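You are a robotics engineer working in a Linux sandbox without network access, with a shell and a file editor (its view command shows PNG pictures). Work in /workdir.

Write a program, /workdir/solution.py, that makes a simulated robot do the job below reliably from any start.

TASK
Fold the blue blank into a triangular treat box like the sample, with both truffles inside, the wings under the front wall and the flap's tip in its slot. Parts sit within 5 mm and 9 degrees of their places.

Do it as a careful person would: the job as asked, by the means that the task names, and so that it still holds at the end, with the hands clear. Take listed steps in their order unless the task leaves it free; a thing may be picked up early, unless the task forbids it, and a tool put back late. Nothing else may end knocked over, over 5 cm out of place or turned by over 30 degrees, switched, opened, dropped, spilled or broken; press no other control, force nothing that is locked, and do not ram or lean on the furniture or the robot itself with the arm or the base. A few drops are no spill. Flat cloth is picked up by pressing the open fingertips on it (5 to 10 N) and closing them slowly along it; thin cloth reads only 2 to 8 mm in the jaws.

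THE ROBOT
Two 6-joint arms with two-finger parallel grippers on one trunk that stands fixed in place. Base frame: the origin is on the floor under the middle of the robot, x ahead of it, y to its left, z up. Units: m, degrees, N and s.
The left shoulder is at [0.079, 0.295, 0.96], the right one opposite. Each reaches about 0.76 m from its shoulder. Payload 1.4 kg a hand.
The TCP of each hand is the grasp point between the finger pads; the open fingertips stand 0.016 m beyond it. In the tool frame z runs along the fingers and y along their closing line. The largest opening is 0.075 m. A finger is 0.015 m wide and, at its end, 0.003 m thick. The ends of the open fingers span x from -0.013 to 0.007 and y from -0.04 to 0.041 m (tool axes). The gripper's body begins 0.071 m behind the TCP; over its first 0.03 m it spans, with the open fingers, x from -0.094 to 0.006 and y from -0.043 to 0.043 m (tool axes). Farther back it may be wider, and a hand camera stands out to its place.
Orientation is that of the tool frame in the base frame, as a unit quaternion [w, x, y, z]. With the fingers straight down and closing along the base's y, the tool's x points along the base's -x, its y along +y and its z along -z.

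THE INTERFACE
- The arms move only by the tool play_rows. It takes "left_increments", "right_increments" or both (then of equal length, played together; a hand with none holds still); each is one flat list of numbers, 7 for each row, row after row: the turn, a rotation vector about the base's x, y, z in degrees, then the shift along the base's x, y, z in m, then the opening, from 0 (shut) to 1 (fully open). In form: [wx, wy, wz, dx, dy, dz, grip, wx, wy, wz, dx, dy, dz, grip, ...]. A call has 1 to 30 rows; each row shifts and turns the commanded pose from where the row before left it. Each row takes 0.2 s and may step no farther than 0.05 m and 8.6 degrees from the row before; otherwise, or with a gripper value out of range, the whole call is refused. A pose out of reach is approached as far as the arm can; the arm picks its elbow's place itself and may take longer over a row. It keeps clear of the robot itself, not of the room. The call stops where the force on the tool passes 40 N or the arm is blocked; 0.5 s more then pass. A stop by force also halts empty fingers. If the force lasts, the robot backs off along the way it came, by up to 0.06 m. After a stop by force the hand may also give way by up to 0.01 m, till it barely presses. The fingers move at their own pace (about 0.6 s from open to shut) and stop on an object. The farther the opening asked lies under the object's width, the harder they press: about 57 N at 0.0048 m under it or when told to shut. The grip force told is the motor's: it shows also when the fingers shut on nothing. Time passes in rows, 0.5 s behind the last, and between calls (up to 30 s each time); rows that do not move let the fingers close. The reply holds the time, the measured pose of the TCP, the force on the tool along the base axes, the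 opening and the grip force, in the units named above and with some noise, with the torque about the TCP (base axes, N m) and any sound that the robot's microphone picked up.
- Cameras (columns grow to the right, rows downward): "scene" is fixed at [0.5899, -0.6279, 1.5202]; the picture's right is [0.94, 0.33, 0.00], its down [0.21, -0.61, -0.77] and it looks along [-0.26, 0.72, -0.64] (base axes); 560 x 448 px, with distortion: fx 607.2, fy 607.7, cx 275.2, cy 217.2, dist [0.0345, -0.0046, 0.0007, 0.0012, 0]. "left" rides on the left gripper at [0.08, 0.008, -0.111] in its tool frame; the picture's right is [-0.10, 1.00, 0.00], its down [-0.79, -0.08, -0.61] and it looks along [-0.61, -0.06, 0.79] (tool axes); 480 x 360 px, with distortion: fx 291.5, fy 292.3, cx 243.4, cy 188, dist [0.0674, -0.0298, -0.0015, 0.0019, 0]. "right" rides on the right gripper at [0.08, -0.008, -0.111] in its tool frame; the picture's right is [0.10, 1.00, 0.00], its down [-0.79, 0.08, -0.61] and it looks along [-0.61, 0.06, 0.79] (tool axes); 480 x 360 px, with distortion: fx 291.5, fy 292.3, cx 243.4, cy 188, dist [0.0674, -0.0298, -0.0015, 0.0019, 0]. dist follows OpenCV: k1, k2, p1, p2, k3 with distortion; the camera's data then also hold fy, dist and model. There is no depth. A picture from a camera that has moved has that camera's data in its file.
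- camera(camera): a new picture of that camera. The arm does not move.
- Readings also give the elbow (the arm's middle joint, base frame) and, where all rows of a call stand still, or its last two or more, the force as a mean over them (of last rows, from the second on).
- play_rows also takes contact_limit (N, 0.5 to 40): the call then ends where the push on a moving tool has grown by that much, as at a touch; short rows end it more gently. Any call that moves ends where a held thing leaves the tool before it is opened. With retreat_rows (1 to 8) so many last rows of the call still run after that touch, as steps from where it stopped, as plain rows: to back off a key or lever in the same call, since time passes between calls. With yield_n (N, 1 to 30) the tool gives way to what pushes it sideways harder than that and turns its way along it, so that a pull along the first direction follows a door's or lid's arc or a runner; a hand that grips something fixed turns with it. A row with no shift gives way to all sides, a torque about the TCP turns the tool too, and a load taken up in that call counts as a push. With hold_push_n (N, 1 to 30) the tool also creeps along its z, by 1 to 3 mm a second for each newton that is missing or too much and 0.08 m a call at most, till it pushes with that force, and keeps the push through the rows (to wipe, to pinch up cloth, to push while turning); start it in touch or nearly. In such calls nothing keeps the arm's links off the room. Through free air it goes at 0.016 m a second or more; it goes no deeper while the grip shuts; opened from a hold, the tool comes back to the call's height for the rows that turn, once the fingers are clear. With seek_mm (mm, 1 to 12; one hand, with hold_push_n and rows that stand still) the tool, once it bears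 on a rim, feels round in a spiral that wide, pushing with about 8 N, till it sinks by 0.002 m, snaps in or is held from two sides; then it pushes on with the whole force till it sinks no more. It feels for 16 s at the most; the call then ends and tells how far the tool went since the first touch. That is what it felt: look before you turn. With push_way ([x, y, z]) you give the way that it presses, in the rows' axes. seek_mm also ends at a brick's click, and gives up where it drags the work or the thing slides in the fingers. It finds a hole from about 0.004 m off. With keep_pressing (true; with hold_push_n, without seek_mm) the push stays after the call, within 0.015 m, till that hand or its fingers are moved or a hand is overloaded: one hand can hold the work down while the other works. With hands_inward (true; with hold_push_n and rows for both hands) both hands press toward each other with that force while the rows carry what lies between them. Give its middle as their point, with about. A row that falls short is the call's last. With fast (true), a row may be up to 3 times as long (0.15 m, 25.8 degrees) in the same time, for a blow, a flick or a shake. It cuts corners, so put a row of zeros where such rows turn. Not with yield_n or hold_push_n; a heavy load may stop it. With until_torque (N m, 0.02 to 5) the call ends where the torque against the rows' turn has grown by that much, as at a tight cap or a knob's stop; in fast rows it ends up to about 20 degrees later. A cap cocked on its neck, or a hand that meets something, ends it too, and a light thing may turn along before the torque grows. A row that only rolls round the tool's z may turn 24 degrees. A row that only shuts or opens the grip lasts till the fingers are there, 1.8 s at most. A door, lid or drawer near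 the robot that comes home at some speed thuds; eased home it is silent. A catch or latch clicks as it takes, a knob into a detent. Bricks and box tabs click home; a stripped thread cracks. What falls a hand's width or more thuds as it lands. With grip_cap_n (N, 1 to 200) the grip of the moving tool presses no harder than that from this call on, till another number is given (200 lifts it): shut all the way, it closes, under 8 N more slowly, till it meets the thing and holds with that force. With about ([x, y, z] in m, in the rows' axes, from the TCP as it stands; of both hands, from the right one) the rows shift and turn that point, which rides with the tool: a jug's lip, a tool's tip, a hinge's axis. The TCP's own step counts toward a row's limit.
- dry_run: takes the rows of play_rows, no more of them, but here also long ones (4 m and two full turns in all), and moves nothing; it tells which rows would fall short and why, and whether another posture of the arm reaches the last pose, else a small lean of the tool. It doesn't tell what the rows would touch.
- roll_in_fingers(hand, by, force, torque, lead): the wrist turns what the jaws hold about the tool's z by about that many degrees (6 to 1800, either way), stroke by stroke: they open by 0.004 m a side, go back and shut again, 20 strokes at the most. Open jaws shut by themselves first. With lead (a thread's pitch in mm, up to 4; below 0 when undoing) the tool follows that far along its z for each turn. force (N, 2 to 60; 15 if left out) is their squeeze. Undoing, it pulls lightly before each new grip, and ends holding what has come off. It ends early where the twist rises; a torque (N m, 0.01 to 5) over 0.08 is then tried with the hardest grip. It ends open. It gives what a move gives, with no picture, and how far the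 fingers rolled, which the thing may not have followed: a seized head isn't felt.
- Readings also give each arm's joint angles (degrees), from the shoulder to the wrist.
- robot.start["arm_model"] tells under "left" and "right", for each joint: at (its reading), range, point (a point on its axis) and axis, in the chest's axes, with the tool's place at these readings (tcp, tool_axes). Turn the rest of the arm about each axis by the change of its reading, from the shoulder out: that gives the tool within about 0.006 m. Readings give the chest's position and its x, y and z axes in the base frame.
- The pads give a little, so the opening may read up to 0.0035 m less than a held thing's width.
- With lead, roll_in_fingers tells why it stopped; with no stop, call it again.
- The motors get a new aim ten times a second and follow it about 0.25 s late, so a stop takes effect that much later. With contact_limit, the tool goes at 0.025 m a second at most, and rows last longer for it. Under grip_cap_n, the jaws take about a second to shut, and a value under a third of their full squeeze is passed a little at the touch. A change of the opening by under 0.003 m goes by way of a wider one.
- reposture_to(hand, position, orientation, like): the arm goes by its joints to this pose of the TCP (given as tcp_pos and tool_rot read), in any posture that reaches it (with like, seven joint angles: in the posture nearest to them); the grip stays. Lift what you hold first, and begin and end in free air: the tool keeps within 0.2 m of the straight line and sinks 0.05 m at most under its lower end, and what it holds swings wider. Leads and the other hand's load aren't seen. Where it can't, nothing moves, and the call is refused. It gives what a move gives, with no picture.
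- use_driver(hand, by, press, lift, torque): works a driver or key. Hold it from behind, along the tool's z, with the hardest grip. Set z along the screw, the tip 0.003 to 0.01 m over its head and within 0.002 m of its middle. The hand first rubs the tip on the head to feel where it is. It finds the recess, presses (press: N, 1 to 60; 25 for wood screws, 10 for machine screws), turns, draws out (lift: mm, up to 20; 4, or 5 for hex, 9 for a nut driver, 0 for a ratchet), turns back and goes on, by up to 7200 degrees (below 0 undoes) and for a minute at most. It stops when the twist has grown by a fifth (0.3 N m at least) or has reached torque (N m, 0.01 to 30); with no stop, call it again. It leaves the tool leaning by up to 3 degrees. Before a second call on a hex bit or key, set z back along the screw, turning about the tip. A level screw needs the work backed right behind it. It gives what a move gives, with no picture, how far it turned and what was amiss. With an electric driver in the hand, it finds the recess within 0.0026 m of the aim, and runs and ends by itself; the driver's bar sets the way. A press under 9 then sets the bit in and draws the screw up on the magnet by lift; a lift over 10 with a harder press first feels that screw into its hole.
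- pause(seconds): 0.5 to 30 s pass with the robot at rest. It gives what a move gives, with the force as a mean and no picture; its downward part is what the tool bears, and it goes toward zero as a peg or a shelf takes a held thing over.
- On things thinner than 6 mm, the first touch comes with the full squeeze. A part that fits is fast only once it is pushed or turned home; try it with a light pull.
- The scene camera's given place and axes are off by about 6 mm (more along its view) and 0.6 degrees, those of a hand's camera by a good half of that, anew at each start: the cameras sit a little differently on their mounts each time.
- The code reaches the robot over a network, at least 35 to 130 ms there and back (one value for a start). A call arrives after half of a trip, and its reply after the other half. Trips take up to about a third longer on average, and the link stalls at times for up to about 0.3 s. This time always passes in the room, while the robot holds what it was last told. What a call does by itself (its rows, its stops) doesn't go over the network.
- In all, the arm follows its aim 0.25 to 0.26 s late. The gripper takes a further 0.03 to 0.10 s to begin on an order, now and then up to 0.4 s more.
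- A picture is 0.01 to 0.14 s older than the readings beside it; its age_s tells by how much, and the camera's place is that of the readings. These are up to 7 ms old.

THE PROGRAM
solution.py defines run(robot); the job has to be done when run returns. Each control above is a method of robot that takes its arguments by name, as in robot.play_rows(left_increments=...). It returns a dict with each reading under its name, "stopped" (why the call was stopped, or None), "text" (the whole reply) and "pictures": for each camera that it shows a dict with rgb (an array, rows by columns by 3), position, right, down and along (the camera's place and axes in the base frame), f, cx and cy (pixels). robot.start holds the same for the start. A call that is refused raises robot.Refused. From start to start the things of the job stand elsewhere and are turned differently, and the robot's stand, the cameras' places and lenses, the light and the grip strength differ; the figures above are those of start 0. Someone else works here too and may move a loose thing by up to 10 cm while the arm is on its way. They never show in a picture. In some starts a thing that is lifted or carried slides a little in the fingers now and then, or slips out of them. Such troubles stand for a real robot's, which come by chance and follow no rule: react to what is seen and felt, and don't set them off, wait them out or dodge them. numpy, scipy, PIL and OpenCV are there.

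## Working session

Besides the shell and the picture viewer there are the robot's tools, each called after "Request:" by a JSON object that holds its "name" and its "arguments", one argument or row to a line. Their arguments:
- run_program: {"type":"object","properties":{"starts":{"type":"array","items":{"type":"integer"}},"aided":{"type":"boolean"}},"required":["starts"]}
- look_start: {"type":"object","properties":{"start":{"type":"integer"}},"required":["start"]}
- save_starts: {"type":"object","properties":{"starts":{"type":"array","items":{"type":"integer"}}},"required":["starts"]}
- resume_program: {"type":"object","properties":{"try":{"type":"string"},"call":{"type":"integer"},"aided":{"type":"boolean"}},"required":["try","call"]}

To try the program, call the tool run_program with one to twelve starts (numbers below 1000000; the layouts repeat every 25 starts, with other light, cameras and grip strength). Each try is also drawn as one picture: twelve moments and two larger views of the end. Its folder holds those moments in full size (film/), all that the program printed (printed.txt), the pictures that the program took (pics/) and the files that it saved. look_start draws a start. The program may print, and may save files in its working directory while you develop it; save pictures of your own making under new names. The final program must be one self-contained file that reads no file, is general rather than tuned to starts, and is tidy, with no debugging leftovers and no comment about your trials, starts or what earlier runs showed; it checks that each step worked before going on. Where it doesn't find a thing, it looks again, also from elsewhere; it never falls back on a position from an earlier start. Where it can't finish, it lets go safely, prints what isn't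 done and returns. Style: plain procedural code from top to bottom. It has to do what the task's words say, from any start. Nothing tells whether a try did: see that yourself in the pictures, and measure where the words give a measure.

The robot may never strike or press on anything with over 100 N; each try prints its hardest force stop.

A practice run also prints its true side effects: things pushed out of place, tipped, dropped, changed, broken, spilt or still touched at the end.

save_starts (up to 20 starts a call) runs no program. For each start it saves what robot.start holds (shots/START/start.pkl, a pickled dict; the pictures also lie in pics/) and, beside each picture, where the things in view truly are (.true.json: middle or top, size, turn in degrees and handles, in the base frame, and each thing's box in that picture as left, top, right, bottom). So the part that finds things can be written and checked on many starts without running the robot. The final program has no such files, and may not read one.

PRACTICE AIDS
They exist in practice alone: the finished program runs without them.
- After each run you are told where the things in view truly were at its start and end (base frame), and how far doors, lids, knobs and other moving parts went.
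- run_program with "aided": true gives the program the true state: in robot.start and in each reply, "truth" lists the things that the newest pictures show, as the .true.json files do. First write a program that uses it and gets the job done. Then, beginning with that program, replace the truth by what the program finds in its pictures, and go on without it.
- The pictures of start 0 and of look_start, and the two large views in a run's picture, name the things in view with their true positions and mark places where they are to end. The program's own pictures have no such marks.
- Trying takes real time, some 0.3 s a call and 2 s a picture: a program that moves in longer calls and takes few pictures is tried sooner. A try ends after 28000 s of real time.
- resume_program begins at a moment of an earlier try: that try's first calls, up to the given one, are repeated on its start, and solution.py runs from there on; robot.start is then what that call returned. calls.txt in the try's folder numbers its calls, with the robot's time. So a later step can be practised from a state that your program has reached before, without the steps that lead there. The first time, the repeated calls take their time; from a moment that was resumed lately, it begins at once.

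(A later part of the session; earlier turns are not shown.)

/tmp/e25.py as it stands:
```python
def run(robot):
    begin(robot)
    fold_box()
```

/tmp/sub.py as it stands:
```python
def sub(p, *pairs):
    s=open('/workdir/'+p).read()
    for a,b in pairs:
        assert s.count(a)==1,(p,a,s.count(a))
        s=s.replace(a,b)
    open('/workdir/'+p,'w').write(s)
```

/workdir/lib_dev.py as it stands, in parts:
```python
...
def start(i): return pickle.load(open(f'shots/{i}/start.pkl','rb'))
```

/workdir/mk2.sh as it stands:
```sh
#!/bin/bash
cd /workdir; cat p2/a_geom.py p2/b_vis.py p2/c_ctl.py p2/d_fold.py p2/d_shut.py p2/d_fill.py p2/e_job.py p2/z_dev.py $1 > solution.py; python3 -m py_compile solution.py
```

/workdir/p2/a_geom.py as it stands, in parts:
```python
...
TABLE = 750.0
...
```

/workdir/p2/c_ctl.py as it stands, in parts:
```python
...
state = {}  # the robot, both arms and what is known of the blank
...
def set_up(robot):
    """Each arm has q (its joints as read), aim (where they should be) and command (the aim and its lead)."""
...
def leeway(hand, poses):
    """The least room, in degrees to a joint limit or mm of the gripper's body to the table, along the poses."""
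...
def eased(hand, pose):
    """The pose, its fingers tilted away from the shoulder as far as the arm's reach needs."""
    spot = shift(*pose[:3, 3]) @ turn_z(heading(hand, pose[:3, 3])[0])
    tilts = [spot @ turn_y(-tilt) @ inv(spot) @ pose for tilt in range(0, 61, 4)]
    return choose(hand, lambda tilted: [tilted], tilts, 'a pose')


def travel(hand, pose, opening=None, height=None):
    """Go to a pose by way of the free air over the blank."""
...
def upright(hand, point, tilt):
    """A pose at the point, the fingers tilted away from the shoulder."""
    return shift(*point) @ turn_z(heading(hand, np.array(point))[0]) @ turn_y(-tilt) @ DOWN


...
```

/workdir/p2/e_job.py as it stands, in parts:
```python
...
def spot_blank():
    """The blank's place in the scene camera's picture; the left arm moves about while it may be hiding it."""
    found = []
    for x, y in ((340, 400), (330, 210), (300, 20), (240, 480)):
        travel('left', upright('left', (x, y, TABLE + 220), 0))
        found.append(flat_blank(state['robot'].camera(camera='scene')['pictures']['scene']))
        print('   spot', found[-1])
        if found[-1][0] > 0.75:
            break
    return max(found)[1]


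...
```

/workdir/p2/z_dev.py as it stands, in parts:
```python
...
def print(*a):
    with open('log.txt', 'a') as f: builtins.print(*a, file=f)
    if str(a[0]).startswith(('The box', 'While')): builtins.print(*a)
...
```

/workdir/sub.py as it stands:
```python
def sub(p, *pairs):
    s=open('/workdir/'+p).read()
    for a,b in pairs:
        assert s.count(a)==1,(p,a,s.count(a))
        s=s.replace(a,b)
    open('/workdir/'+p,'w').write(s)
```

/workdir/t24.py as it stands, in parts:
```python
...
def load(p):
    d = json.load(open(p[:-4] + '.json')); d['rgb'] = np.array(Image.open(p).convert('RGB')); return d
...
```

Request:
{"name": "run_program", "arguments": {
  "starts": [135,121,131],
  "aided": true
}}

```text
start 135: the program ran to its end; ended at 38 s after 25 calls; force stops 0; side effects: none; picture: runs/097_start135/film.png
truly, at the start (base frame, m): blue box blank middle [0.473, 0.157, 0.751], turned 18.0 degrees; gold truffle middle [0.514, -0.052, 0.764], turned -90.0 degrees; gold truffle middle [0.505, -0.096, 0.764], turned 93.0 degrees; blue box blank left end middle [0.407, 0.136, 0.751], turned to 0.0 degrees (shut 90.0, open 0.0); blue box blank left wing middle [0.403, 0.106, 0.751], turned to 0.0 degrees (shut 90.0, open 0.0); ruler middle [0.47, -0.48, 0.751], turned -10.0 degrees; blue box blank back middle [0.451, 0.225, 0.751], turned to 0.0 degrees (shut 120.0, open 0.0); blue box blank flap middle [0.434, 0.275, 0.751], turned to 0.0 degrees (shut 120.0, open 0.0); blue box blank tip middle [0.424, 0.305, 0.751], turned to 0.0 degrees (shut 90.0, open 0.0); blue box blank front middle [0.495, 0.091, 0.751], turned to 0.0 degrees (shut 120.0, open 0.0); blue box blank right end middle [0.539, 0.179, 0.751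], turned to 0.0 degrees (shut 90.0, open 0.0); blue box blank right wing middle [0.559, 0.158, 0.751], turned to 0.0 degrees (shut 90.0, open 0.0); truffle dish middle [0.513, -0.081, 0.754], turned -90.0 degrees; kitchen scale tare button middle [0.654, -0.515, 0.769], slid to -0.0 (shut 0.0, open 0.002)
truly, at the end (base frame, m): blue box blank middle [0.473, 0.157, 0.751], turned 18.0 degrees; gold truffle middle [0.505, -0.096, 0.764], turned 93.0 degrees; ruler middle [0.47, -0.48, 0.751], turned -10.0 degrees; blue box blank back middle [0.451, 0.225, 0.751], turned to 0.0 degrees (shut 120.0, open 0.0); blue box blank left end middle [0.407, 0.136, 0.751], turned to 0.0 degrees (shut 90.0, open 0.0); blue box blank left wing middle [0.403, 0.106, 0.751], turned to 0.0 degrees (shut 90.0, open 0.0); blue box blank right end middle [0.539, 0.179, 0.751], turned to 0.0 degrees (shut 90.0, open 0.0); kitchen scale tare button middle [0.654, -0.515, 0.769], slid to -0.0 (shut 0.0, open 0.002); blue box blank right wing middle [0.559, 0.158, 0.751], turned to 0.0 degrees (shut 90.0, open 0.0); long blue card offcut middle [0.661, 0.471, 0.75], its own corners [[0.635, 0.523, 0.75], [0.66, 0.432, 0.75], [0.686, 0.456, 0.75], [0.686, 0.456, 0.75]], 100% lying open; blue box blank front middle [0.495, 0.091, 0.751], turned to 0.0 degrees (shut 120.0, open 0.0); truffle dish middle [0.513, -0.081, 0.754], turned -90.0 degrees; kitchen scale middle [0.74, -0.46, 0.759], turned -90.0 degrees
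truly, parts that move: blue box blank left end turns from 90 (shut) to 0 (open) degrees: 0 at the start, 0 to 0 on the way, 0 at the end; blue box blank left wing turns from 90 (shut) to 0 (open) degrees: 0 at the start, 0 to 0 on the way, 0 at the end; blue box blank back turns from 120 (shut) to 0 (open) degrees: 0 at the start, 0 to 0 on the way, 0 at the end; blue box blank flap turns from 120 (shut) to 0 (open) degrees: 0 at the start, 0 to 0 on the way, 0 at the end; blue box blank tip turns from 90 (shut) to 0 (open) degrees: 0 at the start, 0 to 0 on the way, 0 at the end; blue box blank front turns from 120 (shut) to 0 (open) degrees: 0 at the start, 0 to 0 on the way, 0 at the end; blue box blank right end turns from 90 (shut) to 0 (open) degrees: 0 at the start, 0 to 0 on the way, 0 at the end; blue box blank right wing turns from 90 (shut) to 0 (open) degrees: 0 at the start, 0 to 0 on the way, 0 at the end
The box is not shut, and 0 of 2 truffles are inside. Stopped while looking for the blank: a pose is out of the left arm's reach.

start 121: the program ran to its end; ended at 38 s after 25 calls; force stops 0; side effects: none; picture: runs/097_start121/film.png
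truly, at the start (base frame, m): blue box blank middle [0.474, 0.194, 0.751], turned 12.0 degrees; gold truffle middle [0.445, -0.05, 0.764], turned -36.0 degrees; gold truffle middle [0.449, -0.126, 0.764], turned -93.0 degrees; ruler middle [0.42, -0.48, 0.751], turned -10.0 degrees; blue box blank tip middle [0.442, 0.346, 0.751], turned to 0.0 degrees (shut 90.0, open 0.0); blue box blank flap middle [0.448, 0.316, 0.751], turned to 0.0 degrees (shut 120.0, open 0.0); finished sample box middle [0.529, 0.477, 0.782], turned -110.0 degrees; kitchen scale tare button middle [0.604, -0.515, 0.769], slid to -0.0 (shut 0.0, open 0.002); blue box blank back middle [0.459, 0.264, 0.751], turned to 0.0 degrees (shut 120.0, open 0.0); truffle dish middle [0.451, -0.097, 0.754], turned -93.0 degrees; blue box blank left end middle [0.406, 0.18, 0.751], turned to 0.0 degrees (shut 90.0, open 0.0)
truly, at the end (base frame, m): blue box blank middle [0.474, 0.194, 0.751], turned 12.0 degrees; gold truffle middle [0.445, -0.05, 0.764], turned -36.0 degrees; gold truffle middle [0.449, -0.126, 0.764], turned -93.0 degrees; blue box blank tip middle [0.442, 0.346, 0.751], turned to 0.0 degrees (shut 90.0, open 0.0); ruler middle [0.42, -0.48, 0.751], turned -10.0 degrees; blue box blank flap middle [0.448, 0.316, 0.751], turned to 0.0 degrees (shut 120.0, open 0.0); blue box blank back middle [0.459, 0.264, 0.751], turned to 0.0 degrees (shut 120.0, open 0.0); blue box blank left end middle [0.406, 0.18, 0.751], turned to 0.0 degrees (shut 90.0, open 0.0); blue box blank left wing middle [0.399, 0.152, 0.751], turned to 0.0 degrees (shut 90.0, open 0.0); kitchen scale tare button middle [0.604, -0.515, 0.769], slid to -0.0 (shut 0.0, open 0.002); blue box blank right end middle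 [0.542, 0.209, 0.751], turned to 0.0 degrees (shut 90.0, open 0.0); blue box blank right wing middle [0.56, 0.185, 0.751], turned to 0.0 degrees (shut 90.0, open 0.0); blue box blank front middle [0.488, 0.127, 0.751], turned to 0.0 degrees (shut 120.0, open 0.0); truffle dish middle [0.451, -0.097, 0.754], turned -93.0 degrees; kitchen scale middle [0.69, -0.46, 0.759], turned -90.0 degrees; back base flap of the blue box middle [0.699, 0.294, 0.754], turned to -0.1 degrees (shut 90.0, open 0.0)
truly, parts that move: blue box blank tip turns from 90 (shut) to 0 (open) degrees: 0 at the start, 0 to 0 on the way, 0 at the end; blue box blank flap turns from 120 (shut) to 0 (open) degrees: 0 at the start, 0 to 0 on the way, 0 at the end; kitchen scale tare button slides from 0 (shut) to 2 (open) mm: -0 at the start, -0 to -0 on the way, -0 at the end; blue box blank back turns from 120 (shut) to 0 (open) degrees: 0 at the start, 0 to 0 on the way, 0 at the end; blue box blank left end turns from 90 (shut) to 0 (open) degrees: 0 at the start, 0 to 0 on the way, 0 at the end; strip of glue dots on the roll turns from 45 (shut) to -60 (open) degrees: -0 at the start, -0 to -0 on the way, -0 at the end; blue box blank right end turns from 90 (shut) to 0 (open) degrees: 0 at the start, 0 to 0 on the way, 0 at the end; blue box blank left wing turns from 90 (shut) to 0 (open) degrees: 0 at the start, 0 to 0 on the way, 0 at the end
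The box is not shut, and 0 of 2 truffles are inside. Stopped while looking for the blank: a pose is out of the left arm's reach.

start 131: the program ran to its end; ended at 52 s after 35 calls; force stops 0; side effects: none; picture: runs/097_start131/film.png
truly, at the start (base frame, m): blue box blank middle [0.539, 0.097, 0.751], turned -16.0 degrees; gold truffle middle [0.489, -0.094, 0.764], turned -87.0 degrees; gold truffle middle [0.492, -0.152, 0.764], turned -87.0 degrees; truffle dish middle [0.49, -0.123, 0.754], turned -87.0 degrees; blue box blank front middle [0.52, 0.031, 0.751], turned to 0.0 degrees (shut 120.0, open 0.0); finished sample box middle [0.562, 0.46, 0.782], turned -88.0 degrees; blue box blank left wing middle [0.452, 0.094, 0.751], turned to 0.0 degrees (shut 90.0, open 0.0); blue box blank left end middle [0.472, 0.116, 0.751], turned to 0.0 degrees (shut 90.0, open 0.0); blue box blank right wing middle [0.611, 0.05, 0.751], turned to 0.0 degrees (shut 90.0, open 0.0); ruler middle [0.47, -0.53, 0.751], turned -10.0 degrees; blue box blank right end middle [0.606, 0.079, 0.751], turned to 0.0 degrees (shut 90.0, open 0.0); blue box blank tip middle [0.58, 0.247, 0.751], turned to 0.0 degrees (shut 90.0, open 0.0); blue box blank flap middle [0.572, 0.217, 0.751], turned to 0.0 degrees (shut 120.0, open 0.0); long blue card offcut middle [0.661, 0.421, 0.75], its own corners [[0.635, 0.473, 0.75], [0.66, 0.382, 0.75], [0.686, 0.406, 0.75], [0.686, 0.406, 0.75]], 100% lying open
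truly, at the end (base frame, m): blue box blank middle [0.539, 0.097, 0.751], turned -16.0 degrees; gold truffle middle [0.489, -0.094, 0.764], turned -87.0 degrees; gold truffle middle [0.492, -0.152, 0.764], turned -87.0 degrees; ruler middle [0.47, -0.53, 0.751], turned -10.0 degrees; blue box blank flap middle [0.572, 0.217, 0.751], turned to 0.0 degrees (shut 120.0, open 0.0); long blue card offcut middle [0.661, 0.421, 0.75], its own corners [[0.635, 0.473, 0.75], [0.66, 0.382, 0.75], [0.686, 0.406, 0.75], [0.686, 0.406, 0.75]], 100% lying open; blue box blank left end middle [0.472, 0.116, 0.751], turned to 0.0 degrees (shut 90.0, open 0.0); blue box blank back middle [0.558, 0.166, 0.751], turned to 0.0 degrees (shut 120.0, open 0.0); truffle dish middle [0.49, -0.123, 0.754], turned -87.0 degrees; blue box blank left wing middle [0.452, 0.094, 0.751], turned to 0.0 degrees (shut 90.0, open 0.0); kitchen scale tare button middle [0.654, -0.565, 0.769], slid to -0.0 (shut 0.0, open 0.002); floral paper triangle middle [0.758, 0.391, 0.75], its own corners [[0.721, 0.405, 0.75], [0.759, 0.351, 0.75], [0.759, 0.351, 0.75], [0.795, 0.417, 0.75]], 100% lying open; blue box blank front middle [0.52, 0.031, 0.751], turned to 0.0 degrees (shut 120.0, open 0.0); blue box blank right end middle [0.606, 0.079, 0.751], turned to 0.0 degrees (shut 90.0, open 0.0)
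truly, parts that move: blue box blank front turns from 120 (shut) to 0 (open) degrees: 0 at the start, 0 to 0 on the way, 0 at the end; blue box blank left wing turns from 90 (shut) to 0 (open) degrees: 0 at the start, 0 to 0 on the way, 0 at the end; blue box blank left end turns from 90 (shut) to 0 (open) degrees: 0 at the start, 0 to 0 on the way, 0 at the end; blue box blank right wing turns from 90 (shut) to 0 (open) degrees: 0 at the start, 0 to 0 on the way, 0 at the end; blue box blank right end turns from 90 (shut) to 0 (open) degrees: 0 at the start, 0 to 0 on the way, 0 at the end; blue box blank tip turns from 90 (shut) to 0 (open) degrees: 0 at the start, 0 to 0 on the way, 0 at the end; blue box blank flap turns from 120 (shut) to 0 (open) degrees: 0 at the start, 0 to 0 on the way, 0 at the end; strip of glue dots on the roll turns from 45 (shut) to -60 (open) degrees: -0 at the start, -0 to -0 on the way, -0 at the end
The box is shut with both truffles inside.
```

```bash
cd /workdir && cat runs/097_start*/log.txt; cat > t25.py <<'EOF'
import pickle, glob, numpy as np
for n in 'a_geom b_vis c_ctl d_fold d_shut d_fill e_job'.split(): exec(open('p2/%s.py' % n).read())
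class R: pass
for s in list(range(0, 40, 2)) + [102, 107]:
    r = R(); r.start = pickle.load(open('shots/%d/start.pkl' % s, 'rb')); set_up(r)
    print(s, np.round(state['left']['point'][0]), [[round(leeway('left', [upright('left', (x, y, TABLE + z), 0)])) for x, y in ((340, 400), (330, 210), (300, 20), (240, 480))] for z in (160, 190, 220)])
EOF
python3 t25.py
```

```text
   spot (0.5187346339225769, (np.int64(454), np.int64(216), 12))
   spot (0.9095284342765808, (np.int64(454), np.int64(216), 12))
Ll 17 True 206/207 b36.4  j [-15.6  25.5  -0.4] [472 198  12] T 474 194 12  
Ll 19 True 154/155 b2.6  j [ 1.3  2.3 -0.4] [473 197  11] T 474 194 12  
Ll 21 True 132/132 b2.1  j [-0.9 -2.3 -0. ] [472 198  11] T 474 194 12  
   spot (330, 210) (0.90961754322052, (np.int64(454), np.int64(216), 12))
The box is not shut, and 0 of 2 truffles are inside. Stopped while looking for the blank: a pose is out of the left arm's reach.
   spot (0.3486851751804352, (np.int64(568), np.int64(87), 140))
   spot (0.7394760847091675, (np.int64(532), np.int64(90), -16))
   spot (0.9589338898658752, (np.int64(532), np.int64(90), -16))
Ll 21 True 151/151 b37.6  j [-6.2 -4.1 -3. ] [527  99 -14] T 539 97 -16  
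Ll 23 True 189/189 b2.0  j [ 0.8  0.9 -0.1] [526 100 -16] T 539 97 -16  
Ll 25 True 156/156 b2.2  j [ 0.   0.1 -0.6] [526 100 -16] T 539 97 -16  
   spot (330, 210) (0.7006571292877197, (np.int64(532), np.int64(90), -16))
   spot (300, 20) (0.9591151475906372, (np.int64(532), np.int64(90), -16))
   spot (240, 480) (0.959503173828125, (np.int64(532), np.int64(90), -16))
   spot (340, 400) (0.41997289657592773, (np.int64(532), np.int64(90), -16))
The box is shut with both truffles inside.
   spot (0.22402583062648773, (np.int64(406), np.int64(276), -112))
   spot (0.9196404218673706, (np.int64(469), np.int64(153), 20))
Ll 17 True 139/139 b36.7  j [-5.2 -4.9  0.5] [483 155  18] T 473 157 18  
Ll 19 True 145/145 b2.4  j [-0.1  0.1 -0.1] [483 154  18] T 473 157 18  
Ll 21 True 145/146 b2.4  j [-0.9 -3.  -0.8] [482 156  18] T 473 157 18  
   spot (330, 210) (0.9196106195449829, (np.int64(469), np.int64(153), 20))
The box is not shut, and 0 of 2 truffles are inside. Stopped while looking for the blank: a pose is out of the left arm's reach.
0 [ 60. 300. 919.] [[23, 23, 15, 25], [16, 17, 8, 18], [9, 10, 1, 11]]
2 [ 60. 300. 919.] [[22, 23, 15, 25], [16, 17, 8, 18], [9, 10, 1, 11]]
4 [ 60. 300. 919.] [[22, 23, 15, 25], [16, 17, 8, 18], [9, 10, 1, 11]]
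6 [ 60. 300. 919.] [[23, 23, 15, 25], [16, 17, 8, 18], [9, 10, 1, 11]]
8 [ 60. 300. 919.] [[22, 23, 15, 25], [16, 17, 8, 18], [9, 10, 1, 11]]
10 [ 60. 300. 919.] [[23, 23, 15, 25], [16, 17, 8, 18], [9, 10, 1, 11]]
12 [ 60. 300. 919.] [[23, 23, 15, 25], [16, 17, 8, 18], [9, 10, 1, 11]]
14 [ 60. 300. 919.] [[22, 23, 15, 25], [16, 17, 8, 18], [9, 10, 1, 11]]
16 [ 60. 300. 919.] [[23, 23, 15, 25], [16, 17, 8, 18], [9, 10, 1, 11]]
18 [ 60. 300. 919.] [[23, 23, 15, 25], [16, 17, 8, 18], [9, 10, 1, 11]]
20 [ 60. 300. 919.] [[23, 23, 15, 25], [16, 17, 8, 18], [9, 10, 1, 11]]
22 [ 60. 300. 919.] [[23, 23, 15, 25], [16, 17, 8, 18], [9, 10, 1, 11]]
24 [ 60. 300. 919.] [[23, 23, 15, 25], [16, 17, 8, 18], [9, 10, 1, 11]]
26 [ 60. 300. 919.] [[23, 23, 15, 25], [16, 17, 8, 18], [9, 10, 1, 11]]
28 [ 60. 300. 919.] [[22, 23, 15, 25], [16, 17, 8, 18], [9, 10, 1, 11]]
30 [ 60. 300. 919.] [[22, 23, 15, 25], [16, 17, 8, 18], [9, 10, 1, 11]]
32 [ 60. 300. 919.] [[23, 23, 15, 25], [16, 17, 8, 18], [9, 10, 1, 11]]
34 [ 60. 300. 919.] [[23, 23, 15, 25], [16, 17, 8, 18], [9, 10, 1, 11]]
36 [ 60. 300. 919.] [[22, 23, 15, 25], [16, 17, 8, 18], [9, 10, 1, 11]]
38 [ 60. 300. 919.] [[23, 23, 15, 25], [16, 17, 8, 18], [9, 10, 1, 11]]
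102 [ 60. 300. 919.] [[23, 23, 15, 25], [16, 17, 8, 18], [9, 10, 1, 11]]
107 [ 60. 300. 919.] [[22, 23, 15, 25], [16, 17, 8, 18], [9, 10, 1, 11]]
```

```bash
cd /workdir && python3 - <<'EOF'
from sub import sub
sub('p2/e_job.py',
('''    for x, y in ((340, 400), (330, 210), (300, 20), (240, 480)):
        travel('left', upright('left', (x, y, TABLE + 220), 0))
''','''    for x, y in ((340, 400), (330, 210), (240, 480), (300, 40)):
        travel('left', eased('left', upright('left', (x, y, TABLE + 190), 0)))
'''))
EOF
./mk2.sh e25.py
```

```text
(no output)
```

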